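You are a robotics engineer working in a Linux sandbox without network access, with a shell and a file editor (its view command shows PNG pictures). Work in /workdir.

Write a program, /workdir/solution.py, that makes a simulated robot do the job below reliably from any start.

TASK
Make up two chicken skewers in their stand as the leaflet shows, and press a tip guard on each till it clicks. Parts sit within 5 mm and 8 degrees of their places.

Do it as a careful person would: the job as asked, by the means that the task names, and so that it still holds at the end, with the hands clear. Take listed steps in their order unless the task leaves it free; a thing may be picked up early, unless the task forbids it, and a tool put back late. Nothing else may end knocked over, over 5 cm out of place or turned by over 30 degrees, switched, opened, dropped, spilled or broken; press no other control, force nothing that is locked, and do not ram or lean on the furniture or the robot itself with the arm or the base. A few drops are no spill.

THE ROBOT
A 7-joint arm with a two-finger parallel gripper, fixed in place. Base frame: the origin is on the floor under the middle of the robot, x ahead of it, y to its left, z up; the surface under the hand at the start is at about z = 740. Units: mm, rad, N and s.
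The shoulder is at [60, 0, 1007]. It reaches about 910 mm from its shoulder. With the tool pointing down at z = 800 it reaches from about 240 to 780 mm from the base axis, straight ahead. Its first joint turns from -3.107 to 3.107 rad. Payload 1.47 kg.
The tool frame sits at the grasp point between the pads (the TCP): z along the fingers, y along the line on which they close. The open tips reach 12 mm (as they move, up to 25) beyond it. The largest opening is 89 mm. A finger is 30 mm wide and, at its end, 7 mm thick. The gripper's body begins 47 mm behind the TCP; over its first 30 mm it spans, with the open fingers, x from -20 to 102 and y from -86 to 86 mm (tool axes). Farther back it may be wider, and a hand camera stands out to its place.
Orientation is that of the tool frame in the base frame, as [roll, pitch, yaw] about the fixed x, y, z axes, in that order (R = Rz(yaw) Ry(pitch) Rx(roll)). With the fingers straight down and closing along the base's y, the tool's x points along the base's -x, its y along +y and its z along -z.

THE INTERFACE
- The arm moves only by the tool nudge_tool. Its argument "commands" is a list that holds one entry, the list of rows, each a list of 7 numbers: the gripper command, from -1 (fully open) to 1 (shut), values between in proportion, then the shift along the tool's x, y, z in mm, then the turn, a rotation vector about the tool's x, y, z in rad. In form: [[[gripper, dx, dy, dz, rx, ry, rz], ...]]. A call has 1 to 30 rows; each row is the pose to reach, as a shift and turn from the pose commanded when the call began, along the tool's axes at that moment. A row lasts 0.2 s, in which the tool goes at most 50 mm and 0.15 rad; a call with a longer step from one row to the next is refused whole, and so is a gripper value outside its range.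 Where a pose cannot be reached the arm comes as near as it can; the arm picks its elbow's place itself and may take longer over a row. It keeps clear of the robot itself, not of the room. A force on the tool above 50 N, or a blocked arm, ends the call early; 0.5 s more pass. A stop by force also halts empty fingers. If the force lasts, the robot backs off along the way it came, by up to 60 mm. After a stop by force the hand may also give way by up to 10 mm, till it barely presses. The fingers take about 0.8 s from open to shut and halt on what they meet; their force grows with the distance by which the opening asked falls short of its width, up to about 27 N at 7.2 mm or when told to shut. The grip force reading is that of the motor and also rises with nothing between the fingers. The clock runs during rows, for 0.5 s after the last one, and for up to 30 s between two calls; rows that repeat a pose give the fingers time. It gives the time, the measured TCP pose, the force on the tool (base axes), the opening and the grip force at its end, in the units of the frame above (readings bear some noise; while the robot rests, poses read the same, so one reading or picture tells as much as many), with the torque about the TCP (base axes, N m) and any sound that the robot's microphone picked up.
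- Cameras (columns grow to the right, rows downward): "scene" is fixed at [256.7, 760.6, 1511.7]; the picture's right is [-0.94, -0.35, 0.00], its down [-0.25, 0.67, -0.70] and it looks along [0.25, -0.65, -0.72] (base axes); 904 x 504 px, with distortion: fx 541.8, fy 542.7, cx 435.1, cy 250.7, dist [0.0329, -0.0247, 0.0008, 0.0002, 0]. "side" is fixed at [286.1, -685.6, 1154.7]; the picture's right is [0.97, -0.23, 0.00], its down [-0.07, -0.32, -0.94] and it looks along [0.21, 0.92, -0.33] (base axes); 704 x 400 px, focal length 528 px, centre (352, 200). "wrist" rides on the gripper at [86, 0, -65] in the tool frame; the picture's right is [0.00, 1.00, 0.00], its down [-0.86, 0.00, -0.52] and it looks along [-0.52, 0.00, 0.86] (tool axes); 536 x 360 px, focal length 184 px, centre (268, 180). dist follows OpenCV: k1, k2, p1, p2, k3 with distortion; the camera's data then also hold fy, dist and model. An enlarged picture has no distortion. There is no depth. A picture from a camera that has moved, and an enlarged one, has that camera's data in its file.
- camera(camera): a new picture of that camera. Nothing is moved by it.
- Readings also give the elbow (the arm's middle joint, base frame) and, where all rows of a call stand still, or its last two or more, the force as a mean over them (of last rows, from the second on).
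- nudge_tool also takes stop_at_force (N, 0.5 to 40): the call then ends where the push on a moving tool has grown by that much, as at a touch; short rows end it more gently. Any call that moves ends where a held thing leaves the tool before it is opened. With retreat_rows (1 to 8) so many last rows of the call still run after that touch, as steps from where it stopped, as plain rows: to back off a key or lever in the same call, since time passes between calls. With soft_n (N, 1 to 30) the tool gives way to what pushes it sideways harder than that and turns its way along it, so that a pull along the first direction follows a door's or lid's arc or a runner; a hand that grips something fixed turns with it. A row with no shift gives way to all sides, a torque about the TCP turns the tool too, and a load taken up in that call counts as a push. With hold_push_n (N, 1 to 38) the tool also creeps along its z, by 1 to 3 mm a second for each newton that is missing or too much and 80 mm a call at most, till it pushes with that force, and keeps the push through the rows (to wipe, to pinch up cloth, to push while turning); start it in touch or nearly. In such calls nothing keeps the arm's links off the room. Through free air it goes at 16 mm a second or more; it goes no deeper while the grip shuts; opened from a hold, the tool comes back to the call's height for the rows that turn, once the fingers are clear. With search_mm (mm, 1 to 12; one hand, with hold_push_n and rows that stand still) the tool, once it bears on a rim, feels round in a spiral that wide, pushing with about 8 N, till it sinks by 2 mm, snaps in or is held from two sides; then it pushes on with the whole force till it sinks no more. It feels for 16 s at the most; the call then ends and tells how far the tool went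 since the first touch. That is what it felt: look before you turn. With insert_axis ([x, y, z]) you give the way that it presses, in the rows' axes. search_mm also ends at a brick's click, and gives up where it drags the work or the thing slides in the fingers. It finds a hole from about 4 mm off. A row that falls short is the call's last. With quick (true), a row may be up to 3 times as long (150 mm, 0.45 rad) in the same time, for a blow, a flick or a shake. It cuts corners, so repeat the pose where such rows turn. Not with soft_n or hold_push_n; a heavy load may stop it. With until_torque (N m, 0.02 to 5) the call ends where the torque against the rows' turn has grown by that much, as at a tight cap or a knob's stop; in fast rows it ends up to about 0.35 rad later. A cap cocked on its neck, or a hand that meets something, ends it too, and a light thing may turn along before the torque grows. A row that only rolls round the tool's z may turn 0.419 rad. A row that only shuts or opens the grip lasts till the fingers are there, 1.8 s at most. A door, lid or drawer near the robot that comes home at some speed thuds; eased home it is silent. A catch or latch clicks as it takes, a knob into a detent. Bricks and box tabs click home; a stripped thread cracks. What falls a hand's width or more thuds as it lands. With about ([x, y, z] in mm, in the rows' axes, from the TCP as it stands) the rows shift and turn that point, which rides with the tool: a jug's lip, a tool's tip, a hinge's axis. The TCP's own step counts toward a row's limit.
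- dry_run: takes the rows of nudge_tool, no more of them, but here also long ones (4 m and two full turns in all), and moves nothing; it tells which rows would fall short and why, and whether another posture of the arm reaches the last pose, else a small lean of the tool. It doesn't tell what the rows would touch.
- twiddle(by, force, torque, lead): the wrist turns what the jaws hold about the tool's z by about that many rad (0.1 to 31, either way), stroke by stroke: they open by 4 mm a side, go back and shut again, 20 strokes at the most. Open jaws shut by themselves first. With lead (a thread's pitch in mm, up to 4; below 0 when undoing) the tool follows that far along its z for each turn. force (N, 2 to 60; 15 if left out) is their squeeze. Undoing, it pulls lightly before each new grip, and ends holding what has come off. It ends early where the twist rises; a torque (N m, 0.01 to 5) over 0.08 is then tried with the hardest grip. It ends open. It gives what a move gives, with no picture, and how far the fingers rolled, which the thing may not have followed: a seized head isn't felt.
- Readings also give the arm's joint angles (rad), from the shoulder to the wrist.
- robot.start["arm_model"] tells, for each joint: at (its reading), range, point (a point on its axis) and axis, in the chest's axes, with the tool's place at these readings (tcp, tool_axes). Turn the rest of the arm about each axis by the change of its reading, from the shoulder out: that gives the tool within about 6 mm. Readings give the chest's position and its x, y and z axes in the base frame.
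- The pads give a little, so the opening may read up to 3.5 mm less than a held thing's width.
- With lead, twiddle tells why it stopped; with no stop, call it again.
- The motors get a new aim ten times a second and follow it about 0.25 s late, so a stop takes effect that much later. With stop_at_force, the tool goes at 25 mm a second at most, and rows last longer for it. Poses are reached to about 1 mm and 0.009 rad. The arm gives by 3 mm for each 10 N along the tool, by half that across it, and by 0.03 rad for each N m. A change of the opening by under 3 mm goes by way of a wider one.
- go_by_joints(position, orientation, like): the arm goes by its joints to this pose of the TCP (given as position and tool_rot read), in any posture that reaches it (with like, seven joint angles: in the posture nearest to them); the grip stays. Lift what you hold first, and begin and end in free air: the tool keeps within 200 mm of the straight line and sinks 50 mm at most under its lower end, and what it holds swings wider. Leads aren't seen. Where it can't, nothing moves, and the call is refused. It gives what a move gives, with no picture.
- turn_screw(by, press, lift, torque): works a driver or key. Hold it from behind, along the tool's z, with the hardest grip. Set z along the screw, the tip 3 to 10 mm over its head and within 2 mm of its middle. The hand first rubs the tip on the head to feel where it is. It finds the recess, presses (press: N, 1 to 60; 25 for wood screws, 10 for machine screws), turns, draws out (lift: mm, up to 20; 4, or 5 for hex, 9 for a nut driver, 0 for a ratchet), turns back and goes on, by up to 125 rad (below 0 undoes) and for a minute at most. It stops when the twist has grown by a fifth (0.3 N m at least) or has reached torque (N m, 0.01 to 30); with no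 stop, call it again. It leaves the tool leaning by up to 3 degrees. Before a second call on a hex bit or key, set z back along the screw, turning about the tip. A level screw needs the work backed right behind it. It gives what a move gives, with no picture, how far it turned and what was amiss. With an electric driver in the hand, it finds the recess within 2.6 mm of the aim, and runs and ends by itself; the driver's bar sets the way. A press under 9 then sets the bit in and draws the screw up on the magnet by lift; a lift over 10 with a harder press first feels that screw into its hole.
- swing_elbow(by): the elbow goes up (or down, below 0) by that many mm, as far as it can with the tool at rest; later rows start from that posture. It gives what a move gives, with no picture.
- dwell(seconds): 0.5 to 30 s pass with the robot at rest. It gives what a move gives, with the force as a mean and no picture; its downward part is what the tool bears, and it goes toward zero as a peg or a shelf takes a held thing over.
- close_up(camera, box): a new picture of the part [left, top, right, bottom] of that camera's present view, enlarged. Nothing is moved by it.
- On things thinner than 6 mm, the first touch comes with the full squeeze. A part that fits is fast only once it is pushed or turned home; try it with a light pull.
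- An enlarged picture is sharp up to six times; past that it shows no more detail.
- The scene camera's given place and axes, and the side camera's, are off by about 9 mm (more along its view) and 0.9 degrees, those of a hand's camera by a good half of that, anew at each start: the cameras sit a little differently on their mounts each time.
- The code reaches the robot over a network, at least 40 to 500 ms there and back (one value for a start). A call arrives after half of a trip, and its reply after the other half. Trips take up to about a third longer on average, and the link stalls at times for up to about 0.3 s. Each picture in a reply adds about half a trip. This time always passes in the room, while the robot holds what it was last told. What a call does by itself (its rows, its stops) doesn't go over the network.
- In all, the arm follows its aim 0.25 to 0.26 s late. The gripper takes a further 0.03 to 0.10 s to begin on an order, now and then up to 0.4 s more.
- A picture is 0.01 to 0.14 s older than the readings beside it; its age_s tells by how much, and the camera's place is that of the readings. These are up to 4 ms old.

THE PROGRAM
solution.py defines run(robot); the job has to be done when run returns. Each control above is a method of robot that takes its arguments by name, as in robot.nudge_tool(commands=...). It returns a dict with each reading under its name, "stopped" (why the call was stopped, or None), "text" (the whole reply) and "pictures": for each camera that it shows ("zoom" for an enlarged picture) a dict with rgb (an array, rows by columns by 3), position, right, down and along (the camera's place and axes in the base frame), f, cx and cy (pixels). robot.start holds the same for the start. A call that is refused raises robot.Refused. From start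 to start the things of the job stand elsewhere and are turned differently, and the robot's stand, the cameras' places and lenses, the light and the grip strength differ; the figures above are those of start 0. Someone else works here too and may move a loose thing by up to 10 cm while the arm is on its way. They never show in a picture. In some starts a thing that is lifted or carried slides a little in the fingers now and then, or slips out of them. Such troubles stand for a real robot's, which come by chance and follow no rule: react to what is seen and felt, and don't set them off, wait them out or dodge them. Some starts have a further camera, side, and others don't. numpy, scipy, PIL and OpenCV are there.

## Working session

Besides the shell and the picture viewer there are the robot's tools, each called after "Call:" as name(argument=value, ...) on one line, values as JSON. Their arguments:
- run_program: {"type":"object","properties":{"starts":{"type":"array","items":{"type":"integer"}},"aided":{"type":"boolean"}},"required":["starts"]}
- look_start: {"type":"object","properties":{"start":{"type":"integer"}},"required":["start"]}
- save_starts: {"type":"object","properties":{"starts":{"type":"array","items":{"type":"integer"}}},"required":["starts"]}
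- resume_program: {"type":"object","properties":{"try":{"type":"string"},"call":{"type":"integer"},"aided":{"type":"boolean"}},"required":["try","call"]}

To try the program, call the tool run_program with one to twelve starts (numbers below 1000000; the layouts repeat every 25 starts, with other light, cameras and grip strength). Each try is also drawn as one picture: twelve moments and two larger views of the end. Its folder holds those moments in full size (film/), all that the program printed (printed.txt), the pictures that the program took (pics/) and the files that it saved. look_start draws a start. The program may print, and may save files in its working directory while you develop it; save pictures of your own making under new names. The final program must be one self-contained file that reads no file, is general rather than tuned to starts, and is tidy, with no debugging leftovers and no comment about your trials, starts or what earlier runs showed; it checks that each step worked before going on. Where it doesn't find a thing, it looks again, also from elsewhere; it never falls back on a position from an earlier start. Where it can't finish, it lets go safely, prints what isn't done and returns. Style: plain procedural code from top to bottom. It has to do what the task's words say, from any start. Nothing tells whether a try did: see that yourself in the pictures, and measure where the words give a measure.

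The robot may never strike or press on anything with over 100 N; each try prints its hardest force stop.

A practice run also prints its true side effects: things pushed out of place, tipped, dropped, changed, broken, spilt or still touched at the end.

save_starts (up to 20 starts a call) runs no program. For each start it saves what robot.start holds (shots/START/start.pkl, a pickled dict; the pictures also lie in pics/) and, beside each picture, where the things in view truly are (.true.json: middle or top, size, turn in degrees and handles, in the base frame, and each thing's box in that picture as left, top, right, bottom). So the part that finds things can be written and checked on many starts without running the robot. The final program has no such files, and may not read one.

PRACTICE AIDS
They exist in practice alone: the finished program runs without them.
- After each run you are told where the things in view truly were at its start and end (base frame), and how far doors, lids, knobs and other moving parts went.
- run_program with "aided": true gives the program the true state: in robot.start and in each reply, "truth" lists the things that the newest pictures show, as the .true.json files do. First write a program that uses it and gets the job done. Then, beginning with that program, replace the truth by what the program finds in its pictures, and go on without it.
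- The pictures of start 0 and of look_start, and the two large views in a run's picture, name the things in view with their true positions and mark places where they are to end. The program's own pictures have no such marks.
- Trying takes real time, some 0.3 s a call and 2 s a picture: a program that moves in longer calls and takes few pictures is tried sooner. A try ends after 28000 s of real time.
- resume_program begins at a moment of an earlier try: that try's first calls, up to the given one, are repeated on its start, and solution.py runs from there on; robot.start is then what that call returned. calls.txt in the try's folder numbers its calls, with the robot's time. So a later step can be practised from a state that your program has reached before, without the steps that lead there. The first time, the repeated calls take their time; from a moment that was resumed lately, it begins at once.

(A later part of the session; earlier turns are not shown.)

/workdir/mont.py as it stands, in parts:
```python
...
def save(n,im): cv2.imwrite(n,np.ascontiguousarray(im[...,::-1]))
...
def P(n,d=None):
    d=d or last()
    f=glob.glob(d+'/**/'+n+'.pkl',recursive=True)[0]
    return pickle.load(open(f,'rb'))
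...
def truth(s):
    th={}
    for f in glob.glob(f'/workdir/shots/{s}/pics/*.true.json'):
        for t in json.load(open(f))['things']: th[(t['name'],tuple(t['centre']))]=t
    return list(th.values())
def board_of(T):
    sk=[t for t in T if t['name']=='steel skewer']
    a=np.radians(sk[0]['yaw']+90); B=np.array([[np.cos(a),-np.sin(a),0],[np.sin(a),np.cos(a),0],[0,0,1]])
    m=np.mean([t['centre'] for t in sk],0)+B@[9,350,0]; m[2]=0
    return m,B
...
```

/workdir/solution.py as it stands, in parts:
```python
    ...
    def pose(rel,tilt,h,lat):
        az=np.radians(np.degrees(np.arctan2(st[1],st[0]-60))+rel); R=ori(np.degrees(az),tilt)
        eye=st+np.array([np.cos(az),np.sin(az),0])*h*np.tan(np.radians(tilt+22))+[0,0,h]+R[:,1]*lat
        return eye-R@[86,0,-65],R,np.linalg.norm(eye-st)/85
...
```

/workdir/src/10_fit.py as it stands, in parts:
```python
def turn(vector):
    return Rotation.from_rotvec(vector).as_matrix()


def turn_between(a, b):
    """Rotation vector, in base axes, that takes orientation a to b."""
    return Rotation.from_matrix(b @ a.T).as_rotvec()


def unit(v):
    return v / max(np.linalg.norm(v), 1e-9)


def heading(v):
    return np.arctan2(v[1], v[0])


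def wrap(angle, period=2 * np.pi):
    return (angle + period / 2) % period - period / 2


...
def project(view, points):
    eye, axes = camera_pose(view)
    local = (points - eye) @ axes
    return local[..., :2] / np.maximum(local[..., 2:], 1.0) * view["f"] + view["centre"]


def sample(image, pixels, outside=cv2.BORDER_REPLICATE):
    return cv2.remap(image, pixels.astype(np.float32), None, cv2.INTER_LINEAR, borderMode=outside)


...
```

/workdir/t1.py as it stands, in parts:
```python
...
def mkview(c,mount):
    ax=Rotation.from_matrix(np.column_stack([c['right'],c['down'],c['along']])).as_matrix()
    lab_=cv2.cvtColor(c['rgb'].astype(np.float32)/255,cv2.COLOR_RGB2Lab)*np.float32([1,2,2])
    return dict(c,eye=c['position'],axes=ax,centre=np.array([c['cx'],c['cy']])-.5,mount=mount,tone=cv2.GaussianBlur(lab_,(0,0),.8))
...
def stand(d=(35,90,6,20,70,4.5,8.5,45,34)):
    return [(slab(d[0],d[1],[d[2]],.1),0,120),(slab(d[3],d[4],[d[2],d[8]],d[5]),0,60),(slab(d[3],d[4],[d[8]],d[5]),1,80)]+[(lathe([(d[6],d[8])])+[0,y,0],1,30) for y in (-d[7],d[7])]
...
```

View /workdir/v/a.png

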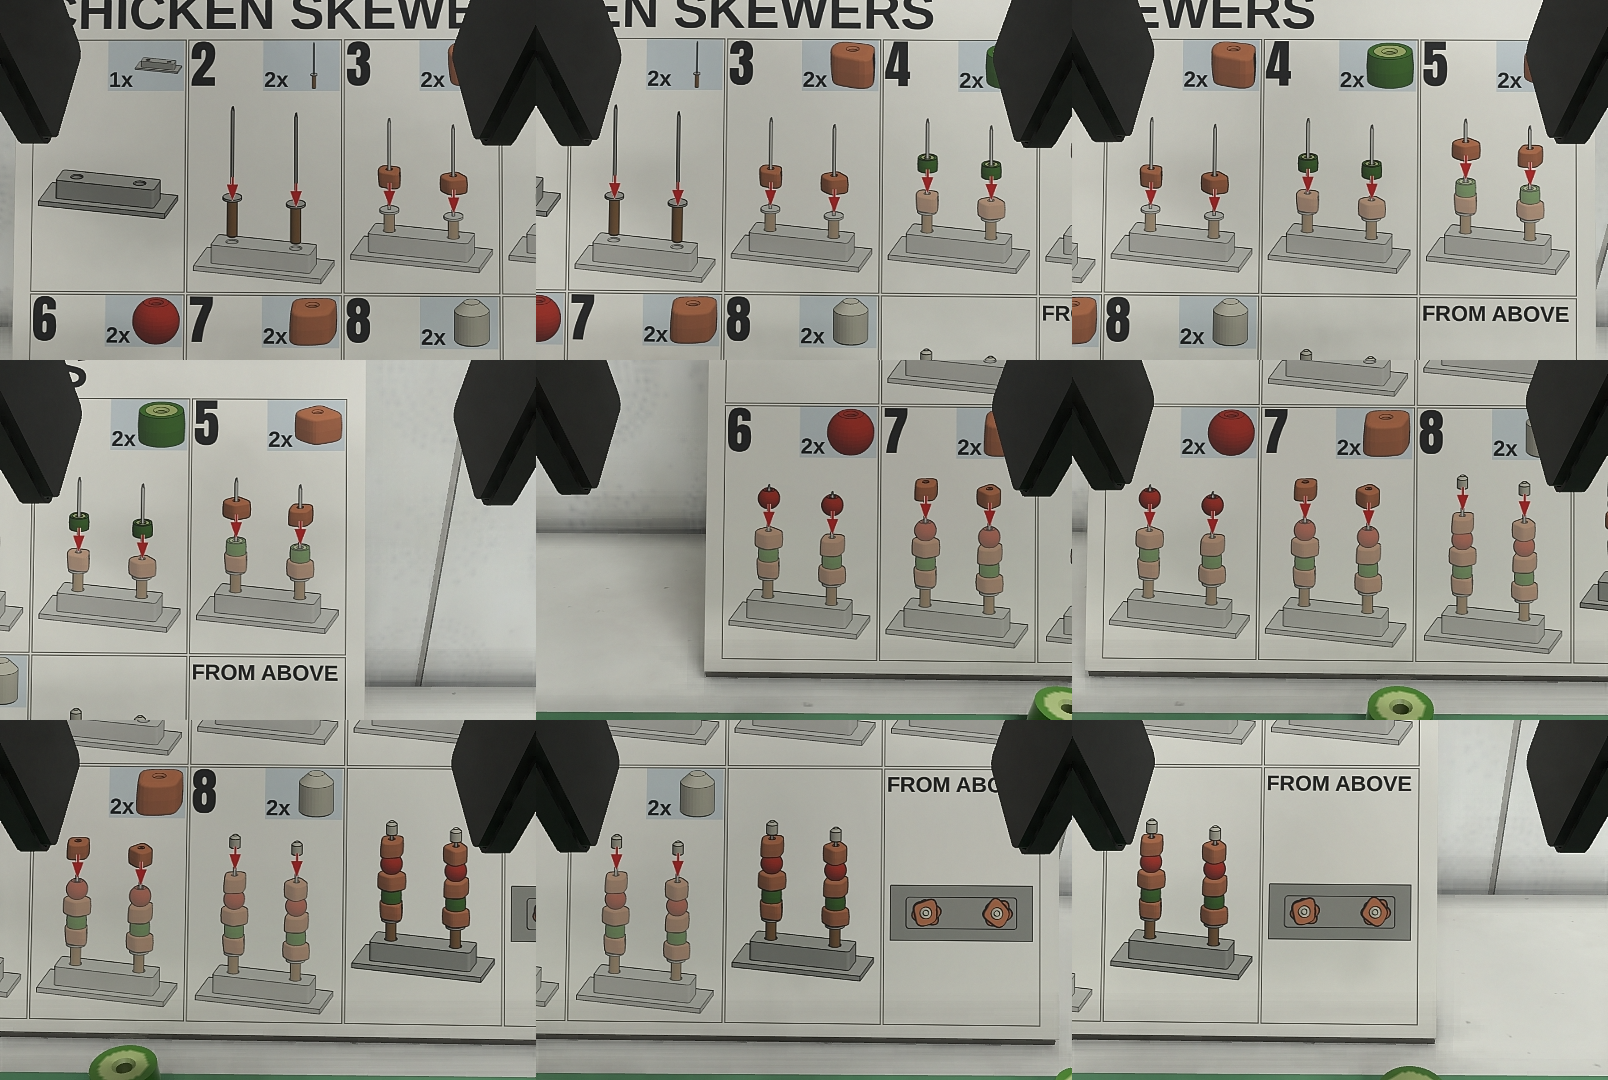

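```bash
cd /workdir && ls runs/003_start0 runs/004_start0 runs/008_start0 | tr '\n' ' '; cat e4.py; cat arm.py; python -c "
from mont import *
A=[]
for s in range(25):
    T=truth(s); m,B=board_of(T)
    for t in T:
        p=B.T@(np.array(t['centre'])-m)
        if (abs(p[0])>150 or abs(p[1])>430): A.append((s,t['name'][:7],int(p[0]),int(p[1]),int(p[2]),t['tilt']))
print(A)
print(sorted(set(t['name'] for s in range(25) for t in truth(s))))
print([ (s,[int(x) for x in board_of(truth(s))[0][:2]],int(np.degrees(np.arctan2(board_of(truth(s))[1][1,0],board_of(truth(s))[1][0,0])))) for s in range(40)])
"
```

```text
runs/003_start0: calls.txt film film.png pics printed.txt solution.py  runs/004_start0: calls.txt film film.png g_front15.pkl g_front29.pkl g_front4.pkl g_front45.pkl g_front60.pkl g_front88.pkl g_side.pkl g_side29.pkl g_side4.pkl g_side88.pkl leaf0.pkl leaf1.pkl leaf2.pkl leaf3.pkl leaf4.pkl leaf5.pkl leaf6.pkl leaf7.pkl leaf8.pkl leaf9.pkl leafa.pkl pics printed.txt solution.py top1.pkl top11.pkl top12.pkl top15.pkl top2.pkl top3.pkl top4.pkl top5.pkl top7.pkl top9.pkl  runs/008_start0: calls.txt film film.png pics printed.txt solution.py def run(robot):
    init(robot); arm_init(robot.start)
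    R=ori(120,25); p=np.array([520,200,1000.])
    goto(p,R)
    def err(t): print(t,S['p']-p,Ro.from_matrix(S['R']@R.T).as_rotvec())
    err('go')
    for d in [(0,0,-20),(0,0,-20),(0,0,0),(0,0,0),(0,0,-.01),(0,0,-.2),(0,0,-.5),(0,0,-1),(0,0,-1),(0,0,-3),(0,0,-3),(.5,0,0),(.5,0,0),(.5,0,0),(-.5,0,0),(-.5,0,0),(0,0,20),(0,0,-20),(0,0,20),(0,0,-20)]:
        e=R.T@np.array(d,float); p=p+d
        note(robot.nudge_tool(commands=[[[-1,*map(float,e*k/2),0,0,0] for k in (1,2)]])); err(d)
    for i in range(3):
        note(robot.dwell(seconds=1)); err('dwell')
    for i in range(4):
        p=p+[0,0,-2]; go(p,R,S['r']['joint angles']); err('go')
    for i in range(4):
        d=(0,0,-4); e=R.T@np.array(d,float); p=p+d
        note(robot.nudge_tool(commands=[[[-1,*map(float,e*k/2),0,0,0] for k in (1,2,2,2,2,2)]],stop_at_force=5)); err('held')
ARM= {'at': [1.12609, -0.91595, -0.8203, 2.20889, -0.62029, 1.64288, -2.6454], 'range': [[-3.05433, 3.05433], [-2.02458, 2.05949], [-3.05433, 3.05433], [-0.05236, 3.15905], [-3.05433, 3.05433], [-1.65806, 3.10669], [-3.05433, 3.05433]], 'point': [[60.0, 0.0, 0.0], [60.0, 0.0, 0.0], [-40.0, -209.8, 178.5], [4.1, -206.6, 206.9], [322.0, -85.7, 294.3], [322.0, -85.7, 294.3], [388.7, -49.5, 197.2]], 'axis': [[0.0, 0.0, 1.0], [-0.9027, 0.4302, 0.0], [-0.3412, -0.716, 0.6091], [-0.424, 0.6955, 0.5801], [0.8771, 0.4749, 0.0716], [-0.4762, 0.8793, 0.0003], [-0.0005, 0.0001, -1.0]], 'slides': [False, False, False, False, False, False, False], 'tcp': [388.7, -49.5, 47.4], 'tool_axes': [[-1.0, -0.0001, 0.0005], [-0.0001, 1.0, 0.0001], [-0.0005, 0.0001, -1.0]]}
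[(1, 'chicken', -175, -64, 755, 90), (3, 'chicken', -175, 159, 755, 90), (3, 'tip gua', -160, 43, 749, 0), (4, 'green p', -169, -422, 752, 90), (4, 'cherry ', -164, 12, 752, 0), (4, 'tip gua', -168, -192, 749, 0), (5, 'green p', -72, -457, 749, 0), (5, 'tip gua', -172, -289, 749, 0), (6, 'tip gua', -165, -227, 749, 0), (8, 'tip gua', -170, -297, 749, 0), (9, 'green p', -1, -438, 763, 0), (9, 'tip gua', -166, -253, 749, 0), (10, 'green p', -43, -465, 752, 90), (10, 'tip gua', -163, -91, 749, 0), (12, 'green p', -14, -437, 763, 0), (13, 'tip gua', -52, -459, 749, 0), (14, 'green p', -163, -212, 749, 0), (14, 'cherry ', -2, -437, 766, 0), (14, 'tip gua', -98, -462, 749, 0), (15, 'green p', -164, -229, 749, 0), (15, 'tip gua', -163, -1, 749, 0), (16, 'chicken', -167, 62, 758, 35), (16, 'green p', -168, -350, 752, 90), (16, 'tip gua', -4, -455, 749, 0), (17, 'green p', -34, -433, 763, 0), (18, 'cherry ', -62, -434, 766, 0), (18, 'green p', -165, -177, 754, 38), (20, 'tip gua', -172, -71, 749, 0), (21, 'tip gua', -169, -6, 749, 0)]
['cherry tomato', 'chicken cube', 'green pepper ring', 'long green board', 'skewer stand', 'steel meat tray', 'steel skewer', 'steel vegetable tray', 'tip guard']
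[(0, [550, 190], 0), (1, [254, 523], 45), (2, [450, 290], 0), (3, [289, 487], 45), (4, [450, 190], 0), (5, [600, 240], 0), (6, [450, 90], 0), (7, [254, 523], 45), (8, [289, 487], 45), (9, [450, 240], 0), (10, [450, 90], 0), (11, [325, 452], 45), (12, [289, 487], 45), (13, [254, 523], 45), (14, [254, 523], 45), (15, [289, 487], 45), (16, [450, 90], 0), (17, [450, 190], 0), (18, [629, -219], -45), (19, [450, 240], 0), (20, [450, 190], 0), (21, [450, 240], 0), (22, [500, 240], 0), (23, [400, 240], 0), (24, [450, 140], 0), (25, [550, 190], 0), (26, [254, 523], 45), (27, [450, 290], 0), (28, [289, 487], 45), (29, [450, 190], 0), (30, [600, 240], 0), (31, [450, 90], 0), (32, [254, 523], 45), (33, [289, 487], 45), (34, [450, 240], 0), (35, [450, 90], 0), (36, [325, 452], 45), (37, [289, 487], 45), (38, [254, 523], 45), (39, [254, 523], 45)]
```

```bash
cd /workdir && cat > t4.py <<'EOF'
from t1 import *
ims=[]
for n,ax in (('g_front45',1),('g_front29',1),('g_side29',0)):
    c=P(n,'runs/004_start0'); v=mkview(c,[np.zeros(3),np.eye(3)])
    k=2.2; a=np.arange(-110,140,1/k) if ax==0 else np.arange(-100,100,1/k); z=np.arange(-230,50,1/k)
    A,Z=np.meshgrid(a,z); pts=c['p']+A[...,None]*c['R'][:,ax]+Z[...,None]*c['R'][:,2]
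    im=sample(c['rgb'],project(v,pts),cv2.BORDER_CONSTANT); im=(255*(im/255.)**.6).astype(np.uint8)
    for x in range(-100,140,20):
        u=int((x-a[0])*k); cv2.line(im,(u,0),(u,999),(255,0,0) if x==0 else (0,160,255),1); cv2.putText(im,str(x),(u+1,len(z)-4),0,.35,(255,0,255),1)
    for x in range(-220,50,20):
        u=int((x-z[0])*k); cv2.line(im,(0,u),(999,u),(255,0,0) if x==0 else (0,160,255),1); cv2.putText(im,str(x),(1,u-2),0,.35,(255,0,255),1)
    ims.append(im)
save('v/a.png',np.hstack(ims))
EOF
python t4.py
```

```text
(no output)
```

View /workdir/v/a.png

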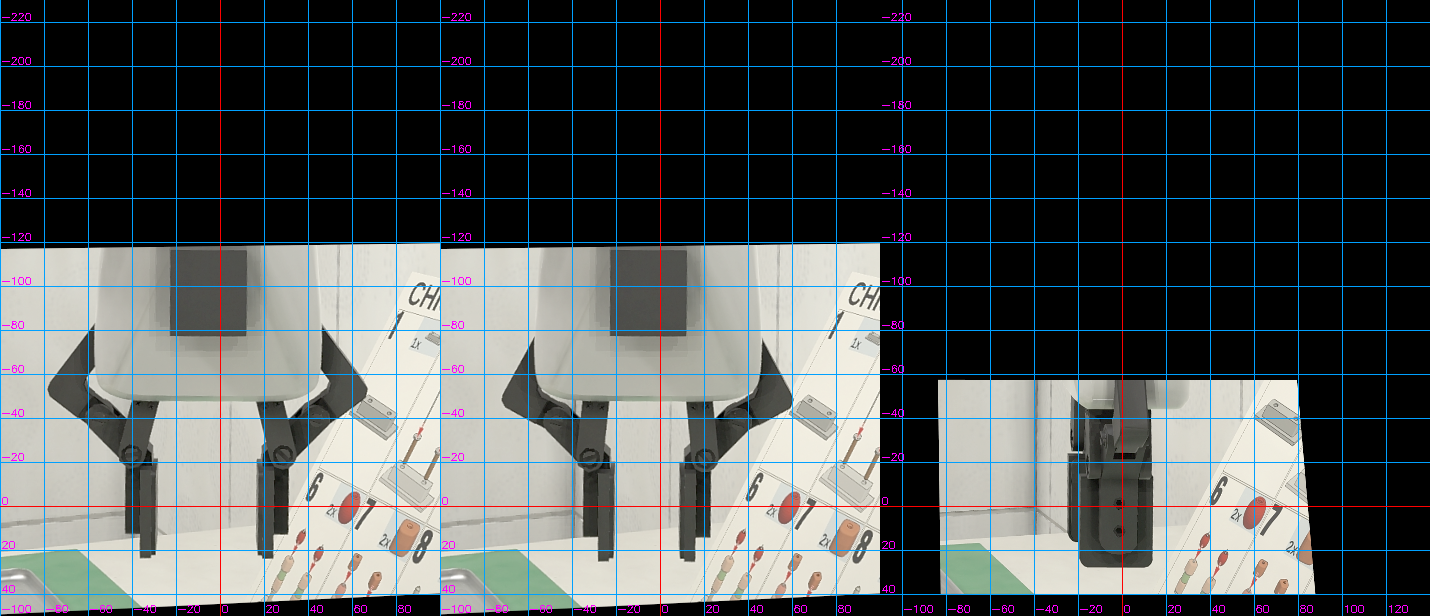

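```bash
cd /workdir && cat > src/00_head.py <<'EOF'
"""Makes up two chicken skewers in their stand, as the leaflet shows. Lengths in mm, angles in rad."""
from itertools import product
from types import SimpleNamespace

import cv2
import numpy as np
from scipy.linalg import block_diag
from scipy.spatial.transform import Rotation

UP = np.array([0.0, 0.0, 1.0])
DEGREE = np.pi / 180
TABLE_TOP = 740.0
BOARD_SIZE = (300, 880, 14)
TRAY_SIZES = ((170, 230), (150, 150))
HOLE_OFFSET = 45
TRAVEL_HEIGHT = 1018
FULL_OPENING = 88.6
CLEAR_EDGE = 5.0
ON_TABLE = np.eye(6)[[0, 1, 5]]
EOF
cat > src/05_shapes.py <<'EOF'
def lathe(profile, count=36):
    """Points on a body turned about z; the profile lists (radius, z)."""
    angles = np.arange(count) * 2 * np.pi / count
    return np.concatenate([np.column_stack([r * np.cos(angles), r * np.sin(angles), np.full(count, z)])
                           for r, z in profile])


def slab(width, length, levels, corner):
    """Points on an upright block with rounded corners."""
    quarter = lathe([(corner, z) for z in levels], 24).reshape(len(levels), 24, 3)[:, :7].reshape(-1, 3)
    quarter += [width / 2 - corner, length / 2 - corner, 0]
    return np.concatenate([quarter * [x, y, 1] for x in (1, -1) for y in (1, -1)])


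STAND = [(slab(69.6, 180, [6], 0.1), 0, 120), (slab(40.4, 140.4, [6, 34], 4), 0, 60),
         (slab(40.4, 140.4, [34], 4), 1, 80),
         *[(lathe([(8.5, 34)]) + [0, y, 0], 1, 30) for y in (-HOLE_OFFSET, HOLE_OFFSET)]]
EOF
cat > src/20_arm.py <<'EOF'
def hand_axes(azimuth, tilt):
    """Fingers down, the camera side towards azimuth and lowered by tilt."""
    return turn(azimuth * UP) @ turn([0, tilt, 0]) * [1, -1, -1]


def arm_pose(job, joints):
    """Tool place and axes, and each joint's point and axis, at these joint angles."""
    arm, axes, shift = job.arm, np.eye(3), job.chest
    points, directions = [], []
    for point, axis, spin in zip(arm["point"], arm["axis"], turn(arm["axis"] * (joints - arm["at"])[:, None])):
        points.append(shift + axes @ point)
        directions.append(axes @ axis)
        axes = axes @ spin
        shift = points[-1] - axes @ point
    return shift + axes @ arm["tcp"], axes @ arm["tool_axes"].T, np.array(points), np.array(directions)


def solve_joints(job, place, axes, near):
    """Joint angles near the given ones that reach a pose well inside their ranges, or None."""
    low, high = job.arm["range"].T + [[0.15], [-0.15]]
    joints = np.clip(near, low, high)
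    for round_ in range(50):
        at, facing, points, directions = arm_pose(job, joints)
        error = np.concatenate([(place - at) / 300, turn_between(facing, axes)])
        if round_ > 15 and np.linalg.norm(error) < 1e-3:
            return joints
        effect = np.vstack([np.cross(directions, at - points).T / 300, directions.T])
        free = np.ones(7, bool)
        for _ in range(2):
            usable, step = effect * free, (near - joints) * free * (0.2 if round_ < 15 else 0)
            step += usable.T @ np.linalg.solve(usable @ usable.T + 2e-3 * np.eye(6), error - usable @ step)
            free &= ~((joints <= low) & (step < 0) | (joints >= high) & (step > 0))
        joints = np.clip(joints + step * min(1, 0.5 / max(np.abs(step).max(), 1e-9)), low, high)
    return None


def postures(job, place, axes):
    """Elbow-up postures that reach a pose, the least twisted first."""
    seeds = [np.array([heading(place - job.shoulder), 0, 0, 1.6, 0, 1.0, roll]) for roll in (-2.5, 0, 2.5)]
    found = [joints for joints in (solve_joints(job, place, axes, seed) for seed in seeds) if joints is not None]
    return sorted(found, key=lambda joints: np.abs(joints) @ [0, 0, 1, 0, 0.3, 0, 0.05])


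def note(job, reply, aim=None):
    """Keep a reply's readings and the pose that is now commanded. Tells whether the move ran through."""
    job.reading = reply
    job.place = np.array(reply["position"], float)
    job.axes = Rotation.from_euler("xyz", reply["tool_rot"]).as_matrix()
    arrived = (aim is not None and not reply["stopped"] and np.linalg.norm(aim[0] - job.place) < 4
               and np.linalg.norm(turn_between(aim[1], job.axes)) < 0.04)
    job.aim = aim if arrived else (job.place, job.axes)
    return arrived


def glide(job, place, step=35, **options):
    """Move the tool in a straight line, step mm a row."""
    start, axes = job.aim
    shift = (place - start) @ axes
    count = int(np.clip(np.ceil(np.linalg.norm(shift) / step), 2, 30))
    grip = 1 - 2 * job.opening / FULL_OPENING
    rows = [[float(grip), *(shift * (row + 1) / count).tolist(), 0, 0, 0] for row in range(count)]
    return note(job, job.robot.nudge_tool(commands=[rows], **options), (place, axes))


def set_fingers(job, opening):
    job.opening = opening
    glide(job, job.aim[0])


def swing(job, place, axes, joints):
    try:
        reply = job.robot.go_by_joints(position=place.tolist(), like=joints.tolist(),
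                                       orientation=Rotation.from_matrix(axes).as_euler("xyz").tolist())
    except job.robot.Refused:
        return False
    return note(job, reply, (place, axes))


def travel(job, place, axes, joints):
    """Go by the joints from one high pose to another, if need be by way of a halfway pose."""
    if swing(job, place, axes, joints):
        return True
    halfway = (joints + job.reading["joint angles"]) / 2
    halfway[1:6] = -0.3, 0, 1.7, 0, 1.75
    swing(job, *arm_pose(job, halfway)[:2], halfway)
    return swing(job, place, axes, joints)
EOF
cat > src/30_look.py <<'EOF'
def make_view(picture, mount):
    rgb = picture["rgb"].astype(np.float32) / 255
    axes = np.column_stack([picture["right"], picture["down"], picture["along"]])
    tone = cv2.cvtColor(rgb, cv2.COLOR_RGB2Lab) * np.float32([1, 2, 2])
    return dict(rgb=rgb, tone=cv2.GaussianBlur(tone, (0, 0), 0.8), eye=np.array(picture["position"], float),
                axes=Rotation.from_matrix(axes).as_matrix(), mount=mount, f=picture["f"],
                centre=np.array([picture["cx"], picture["cy"]]) - 0.5)


def snap(job, target, span):
    """Enlarged wrist picture that shows about span mm around the target."""
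    lens = dict(job.lens, eye=job.place + job.axes @ job.lens["eye"], axes=job.axes @ job.lens["axes"])
    size = np.array(lens["rgb"].shape[1::-1])
    depth = (target - lens["eye"]) @ lens["axes"][:, 2]
    half = size / 2 * np.clip(span * lens["f"] / depth / size[1], 1 / 6, 0.98)
    middle = np.clip(project(lens, target), half, size - half)
    box = np.concatenate([middle - half, middle + half]).tolist()
    return make_view(job.robot.close_up(camera="wrist", box=box)["pictures"]["zoom"], lens["mount"])


def look(job, target, offset, span):
    """Picture of the target from above, the camera standing off by about offset; None if out of reach."""
    outward = (target + offset - job.shoulder) * [1, 1, 0]
    for nearest, farthest in ((380, 730), (430, 660), (480, 590)):
        eye = job.shoulder + unit(outward) * np.clip(np.linalg.norm(outward), nearest, farthest)
        eye[2] = TRAVEL_HEIGHT + 110
        tilt = np.arctan2((eye - target) @ unit(outward), eye[2] - target[2]) - 15 * DEGREE
        axes = hand_axes(heading(outward), np.clip(tilt, -45 * DEGREE, 10 * DEGREE))
        place = eye - axes @ job.lens["eye"]
        place[2] = TRAVEL_HEIGHT + 29
        joints = postures(job, place, axes)
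        if joints and travel(job, place, axes, joints[0]):
            return snap(job, target, span)
    return None


def ground_grid(place, axes, size, pitch):
    """Points of a level grid round a place; rows run along the axes' y."""
    x, y = np.meshgrid(*[np.arange(-side / 2, side / 2 + pitch / 2, pitch) for side in size])
    return place + x[..., None] * axes[:, 0] + y[..., None] * axes[:, 1]


def in_picture(view, points):
    pixels = project(view, points)
    return np.all((pixels > 1) & (pixels < np.array(view["rgb"].shape[1::-1]) - 2), -1)


def greenness(views, grid):
    """For each grid point: 1 where the views show the board's green, -1 where not, 0 if unseen."""
    votes, counts = np.zeros((2, *grid.shape[:2]), np.float32)
    for view in views:
        hue, saturation, _ = cv2.split(cv2.cvtColor(cv2.GaussianBlur(view["rgb"], (0, 0), 1), cv2.COLOR_RGB2HSV))
        green = np.float32((hue > 105) & (hue < 175) & (saturation > 0.2))
        seen = in_picture(view, grid)
        votes += seen * (2 * sample(green, project(view, grid)) - 1)
        counts += seen
    return votes / np.maximum(counts, 1)


def find_rectangle(views, sign, size, place, headings, area, pitch):
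    """Pose and score of the best green (sign 1) or green-rimmed (-1) rectangle of a size."""
    inner = np.round(np.array(size[::-1]) / pitch / 2).astype(int) * 2 + 1
    inside = np.pad(np.ones(inner, np.float32), 3)
    band = inside - np.pad(np.ones(inner - 6, np.float32), 6)
    pattern = (inside / inside.sum() + band / band.sum()) / 4 - (1 - inside) / (1 - inside).sum() / 2
    found = []
    for angle in headings:
        grid = ground_grid(place, turn(angle * UP), area, pitch)
        scores = sign * cv2.filter2D(greenness(views, grid), -1, pattern, borderType=cv2.BORDER_CONSTANT)
        found.append((grid.reshape(-1, 3)[scores.argmax()], turn(angle * UP), scores.max()))
    return max(found, key=lambda entry: entry[2])


def find_board(job):
    """Locate the green board, and give wrist views that cover it."""
    centre = job.shoulder * [1, 1, 0] + (TABLE_TOP + BOARD_SIZE[2]) * UP
    views = [make_view(picture, [np.zeros(3), np.eye(3)]) for picture in job.robot.start["pictures"].values()]
    for bearing in (0, 0.9, -0.9, 1.8, -1.8):
        place, axes, _ = find_rectangle(views, 1, BOARD_SIZE[:2], centre, np.arange(0, np.pi, 0.06), (2200, 2200), 10)
        angle = heading(axes[:, 0] * np.sign(axes[:, 0] @ (place - centre)))
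        near = [look(job, place + y * axes[:, 1], 0, 380) for y in (-300, 0, 300)]
        near = [view for view in near if view]
        *job.board, score = find_rectangle(near, 1, BOARD_SIZE[:2], place, angle + np.linspace(-0.1, 0.1, 21),
                                           (600, 1300), 4)
        if score > 0.6:
            return near
        views += near + [view for view in [look(job, centre + turn(bearing * UP) @ [550, 0, 0], 0, 500)] if view]
    raise RuntimeError("the board was not found")


def measure_stand(job, views):
    """Find the stand, and with close views from all round it also how the wrist camera sits."""
    angles = heading(job.board[1][:, 0]) + np.linspace(-0.3, 0.3, 21)
    place, axes, _ = find_rectangle(views, -1, (70, 180), job.board[0], angles, BOARD_SIZE[:2], 3)
    top, close = place + 34 * UP, []
    for bearing, tilt, height, aside in ((0, -25, 240, 0), (60, 0, 220, 0), (130, 20, 190, 30), (130, -10, 280, -50),
                                         (-60, -25, 280, 60), (-130, 20, 190, -30), (-130, -5, 230, 40)):
        azimuth = heading(top - job.shoulder) + bearing * DEGREE
        hand = hand_axes(azimuth, tilt * DEGREE)
        eye = top + turn(azimuth * UP) @ [height * np.tan((tilt + 22) * DEGREE), -aside, height]
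        joints = postures(job, eye - hand @ job.lens["eye"], hand)
        if joints and travel(job, eye - hand @ job.lens["eye"], hand, joints[0]):
            close.append(snap(job, top, 175))
    fits = []
    for reaches in ([14, 12, 10], [24, 20, 16, 12, 10], [10, 10, 10]):
        job.lens["mount"][:] = np.zeros(3), np.eye(3)
        fits.append((*fit(close, STAND, place, axes, reaches + [8, 6, 4, 3, 2, 1.5, 1, 1, 1],
                          np.eye(6)[[0, 1, 2, 5]], job.lens["mount"]), list(job.lens["mount"])))
    *job.stand, quality, job.lens["mount"][:] = max(fits, key=lambda entry: entry[2])
    return len(close) >= 5 and quality > 0.45


def find_fixtures(job):
    """Measure the board, the stand and the trays."""
    for _ in range(3):
        views = find_board(job)
        if measure_stand(job, views):
            break
    else:
        raise RuntimeError("the stand was not found")
    level = np.append(job.board[0][:2], job.stand[0][2])
    job.board = fit(views, [(slab(*BOARD_SIZE[:2], [0], 1), 0, 400)], level, job.board[1],
                    [16, 12, 8, 5, 3, 2], ON_TABLE)[:2]
    angles = heading(job.board[1][:, 0]) + np.linspace(-0.3, 0.3, 21)
    job.trays = []
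    for size in TRAY_SIZES:
        place, axes, _ = find_rectangle(views, -1, size, job.board[0], angles, BOARD_SIZE[:2], 3)
        job.trays.append(fit(views, [(slab(*size, [1, 12], 14), 0, 120)], place, axes, [6, 4, 3, 2], ON_TABLE)[:2])
EOF
cat > src/90_run.py <<'EOF'
def begin(robot):
    """What is known at the start: the arm, its readings and the wrist camera in the tool's frame."""
    job = SimpleNamespace(robot=robot, opening=FULL_OPENING, things=[], skewers=[])
    job.arm = {name: np.array(value, float) for name, value in robot.start["arm_model"].items()}
    job.chest = np.array(robot.start["chest position"], float)
    job.shoulder = job.chest + job.arm["point"][0]
    note(job, robot.start)
    lens = make_view(robot.start["pictures"]["wrist"], [np.zeros(3), np.eye(3)])
    job.lens = dict(lens, eye=(lens["eye"] - job.place) @ job.axes, axes=job.axes.T @ lens["axes"])
    return job
EOF
mkdir -p dev; cat > dev/trace.py <<'EOF'
import pickle as _pk, sys as _sys, time as _time
np.set_printoptions(precision=2,suppress=True,linewidth=200)
_D=dict(views=[],calls=[],n=0); _LOG=open('trace.txt','w')
def log(*a): print(*a,file=_LOG,flush=True)
def _stack():
    f=_sys._getframe(2); out=[]
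    while f and f.f_code.co_name!='run':
        if not f.f_code.co_name.startswith(('<','_')): out.append(f.f_code.co_name)
        f=f.f_back
    return out
def _dump(job):
    _pk.dump(dict(_D,job={k:v for k,v in vars(job).items() if k in ('arm','chest','shoulder','board','stand','trays','gains','lens')}),open('trace.pkl','wb'))
_snap=snap
def snap(job,target,span):
    v=_snap(job,target,span); v['n']=len(_D['views'])
    _D['views'].append(dict({k:x for k,x in v.items() if k in('eye','axes','f','centre','n')},target=target,span=span,p=job.place,R=job.axes,gap=job.reading['finger_gap'],stack=_stack(),truth=_D.get('truth'),call=_D['n']))
    return v
_SKIP=('stopped','text','clock','position','tool_rot','wrist_force','torque','finger_gap','grasp_force','elbow',"joints allow a turn about the tool's z of",'chest position','chest axes','truth','pictures','arm_model','joint angles')
class _Spy:
    def __init__(s,r): s.r=r; s.start=r.start; s.Refused=r.Refused; _D['truth0']=r.start.get('truth')
    def __getattr__(s,n):
        def _f(**k):
            try: r=getattr(s.r,n)(**k)
            except s.Refused as e:
                log('   REFUSED',n,'/'.join(_stack()[::-1]),{a:np.round(b,2) for a,b in k.items() if a not in('commands','camera')},str(e)[:150]); raise
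            _D['n']+=1
            if r.get('truth') is not None: _D['truth']=r['truth']
            if 'position' in r:
                st=_stack()
                if 'look' not in st or r['stopped']:
                    log('  #%d'%_D['n'],'t%.0f'%r['clock'],'/'.join(st[:3][::-1]),r['position'],'F',r['wrist_force'],'gap',r['finger_gap'],(r['stopped'] or '')[:90],{a:b for a,b in r.items() if a not in _SKIP and not a.startswith('stopped')} or '')
            return r
        return _f
EOF
cat > dev/collect1.py <<'EOF'
def run(robot):
    job=begin(_Spy(robot)); t=_time.process_time()
    try:
        find_fixtures(job)
        print('cpu %.0f'%(_time.process_time()-t),job.stand[0],job.lens['mount'][0])
        place,axes=job.board
        for i,y in enumerate(np.linspace(-430,430,6)):
            for x in (-100,80)[::1 if i%2 else -1]:
                look(job,place+axes@[x,y,8],0,260)
        look(job,place+axes@[285,0,120],axes@[-250,0,0],330)
        robot.camera(camera='scene')
    finally: _dump(job)
EOF
cat > build.sh <<'EOF'
#!/bin/bash
# usage: build.sh [dev files...]
cd /workdir; python - "$@" <<'PY'
import sys,glob
parts=[open(f).read().strip('\n') for f in sorted(glob.glob('src/*.py'))]
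open('core.py','w').write('\n\n\n'.join(parts)+'\n')
open('solution.py','w').write('\n\n\n'.join(parts+[open('dev/%s.py'%f).read().strip('\n') for f in sys.argv[1:]])+'\n')
PY
python -m py_compile solution.py && wc -l solution.py
EOF
chmod +x build.sh; ./build.sh trace collect1
cat > t5.py <<'EOF'
from core import *
from mont import *
import time
np.set_printoptions(precision=2,suppress=True,linewidth=200)
for s in range(0,40,1):
    st=start(s); job=begin(SimpleNamespace(start=st)); t=time.time()
    if s==0: print(arm_pose(job,np.array([0,-.3,0,1.7,0,1.75,0]))[:2])
    views=[make_view(p,[np.zeros(3),np.eye(3)]) for p in st['pictures'].values()]
    centre = job.shoulder * [1, 1, 0] + 754 * UP
    p,R,q=find_rectangle(views, 1, BOARD_SIZE[:2], centre, np.arange(0, np.pi, 0.06), (2200, 2200), 10)
    m,B=board_of(truth(s)); print(s,((p-m)@B)[:2].round(),round(wrap(heading(R[:,0])-heading(B[:,0]),np.pi),2),round(q,2),end=' | ')
print(time.time()-t)
EOF
python t5.py
```

```text
439 solution.py
(array([ 421.77,   -0.06, 1189.41]), array([[ 1.  , -0.  , -0.01],
       [-0.  , -1.  , -0.  ],
       [-0.01,  0.  , -1.  ]]))
0 [-10.  10.] 0.0 0.62 | 1 [4. 5.] -0.01 0.6 | 2 [10. 40.] 0.0 0.49 | 3 [ 3. 15.] -0.01 0.53 | 4 [  0. -10.] 0.0 0.64 | 5 [ 20. -10.] 0.0 0.3 | 6 [ 10. -10.] 0.0 0.54 | 7 [ 34. -16.] -0.01 0.37 | 8 [-6. -5.] -0.01 0.61 | 9 [-4. 32.] -0.02 0.47 | 10 [  0. -10.] 0.0 0.39 | 11 [  3. -15.] -0.01 0.42 | 12 [ 3. -5.] -0.01 0.59 | 13 [-6. -6.] -0.01 0.54 | 14 [ 4. -5.] -0.01 0.55 | 15 [-7.  5.] -0.01 0.51 | 16 [ 0. 10.] 0.0 0.66 | 17 [0. 0.] 0.0 0.62 | 18 [ 6. -7.] -0.02 0.48 | 19 [0. 0.] 0.0 0.51 | 20 [-0.  0.] 0.0 0.63 | 21 [ 0. 10.] 0.0 0.63 | 22 [ -5. -19.] -0.02 0.65 | 23 [5. 3.] -0.02 0.39 | 24 [10. 10.] 0.0 0.61 | 25 [-10. -10.] 0.0 0.6 | 26 [-6. -5.] -0.01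 0.61 | 27 [ -0. -10.] 0.0 0.48 | 28 [-6. -5.] -0.01 0.56 | 29 [-10.  10.] 0.0 0.52 | 30 [-10.  10.] 0.0 0.53 | 31 [-10.   0.] 0.0 0.52 | 32 [4. 5.] -0.01 0.56 | 33 [-6.  5.] -0.01 0.7 | 34 [-0. 10.] 0.0 0.66 | 35 [-10.   0.] 0.0 0.52 | 36 [  3. -25.] -0.01 0.58 | 37 [ 4. -5.] -0.01 0.68 | 38 [ 4. 15.] -0.01 0.69 | 39 [ -7. -25.] -0.01 0.51 | 0.9186646938323975
```

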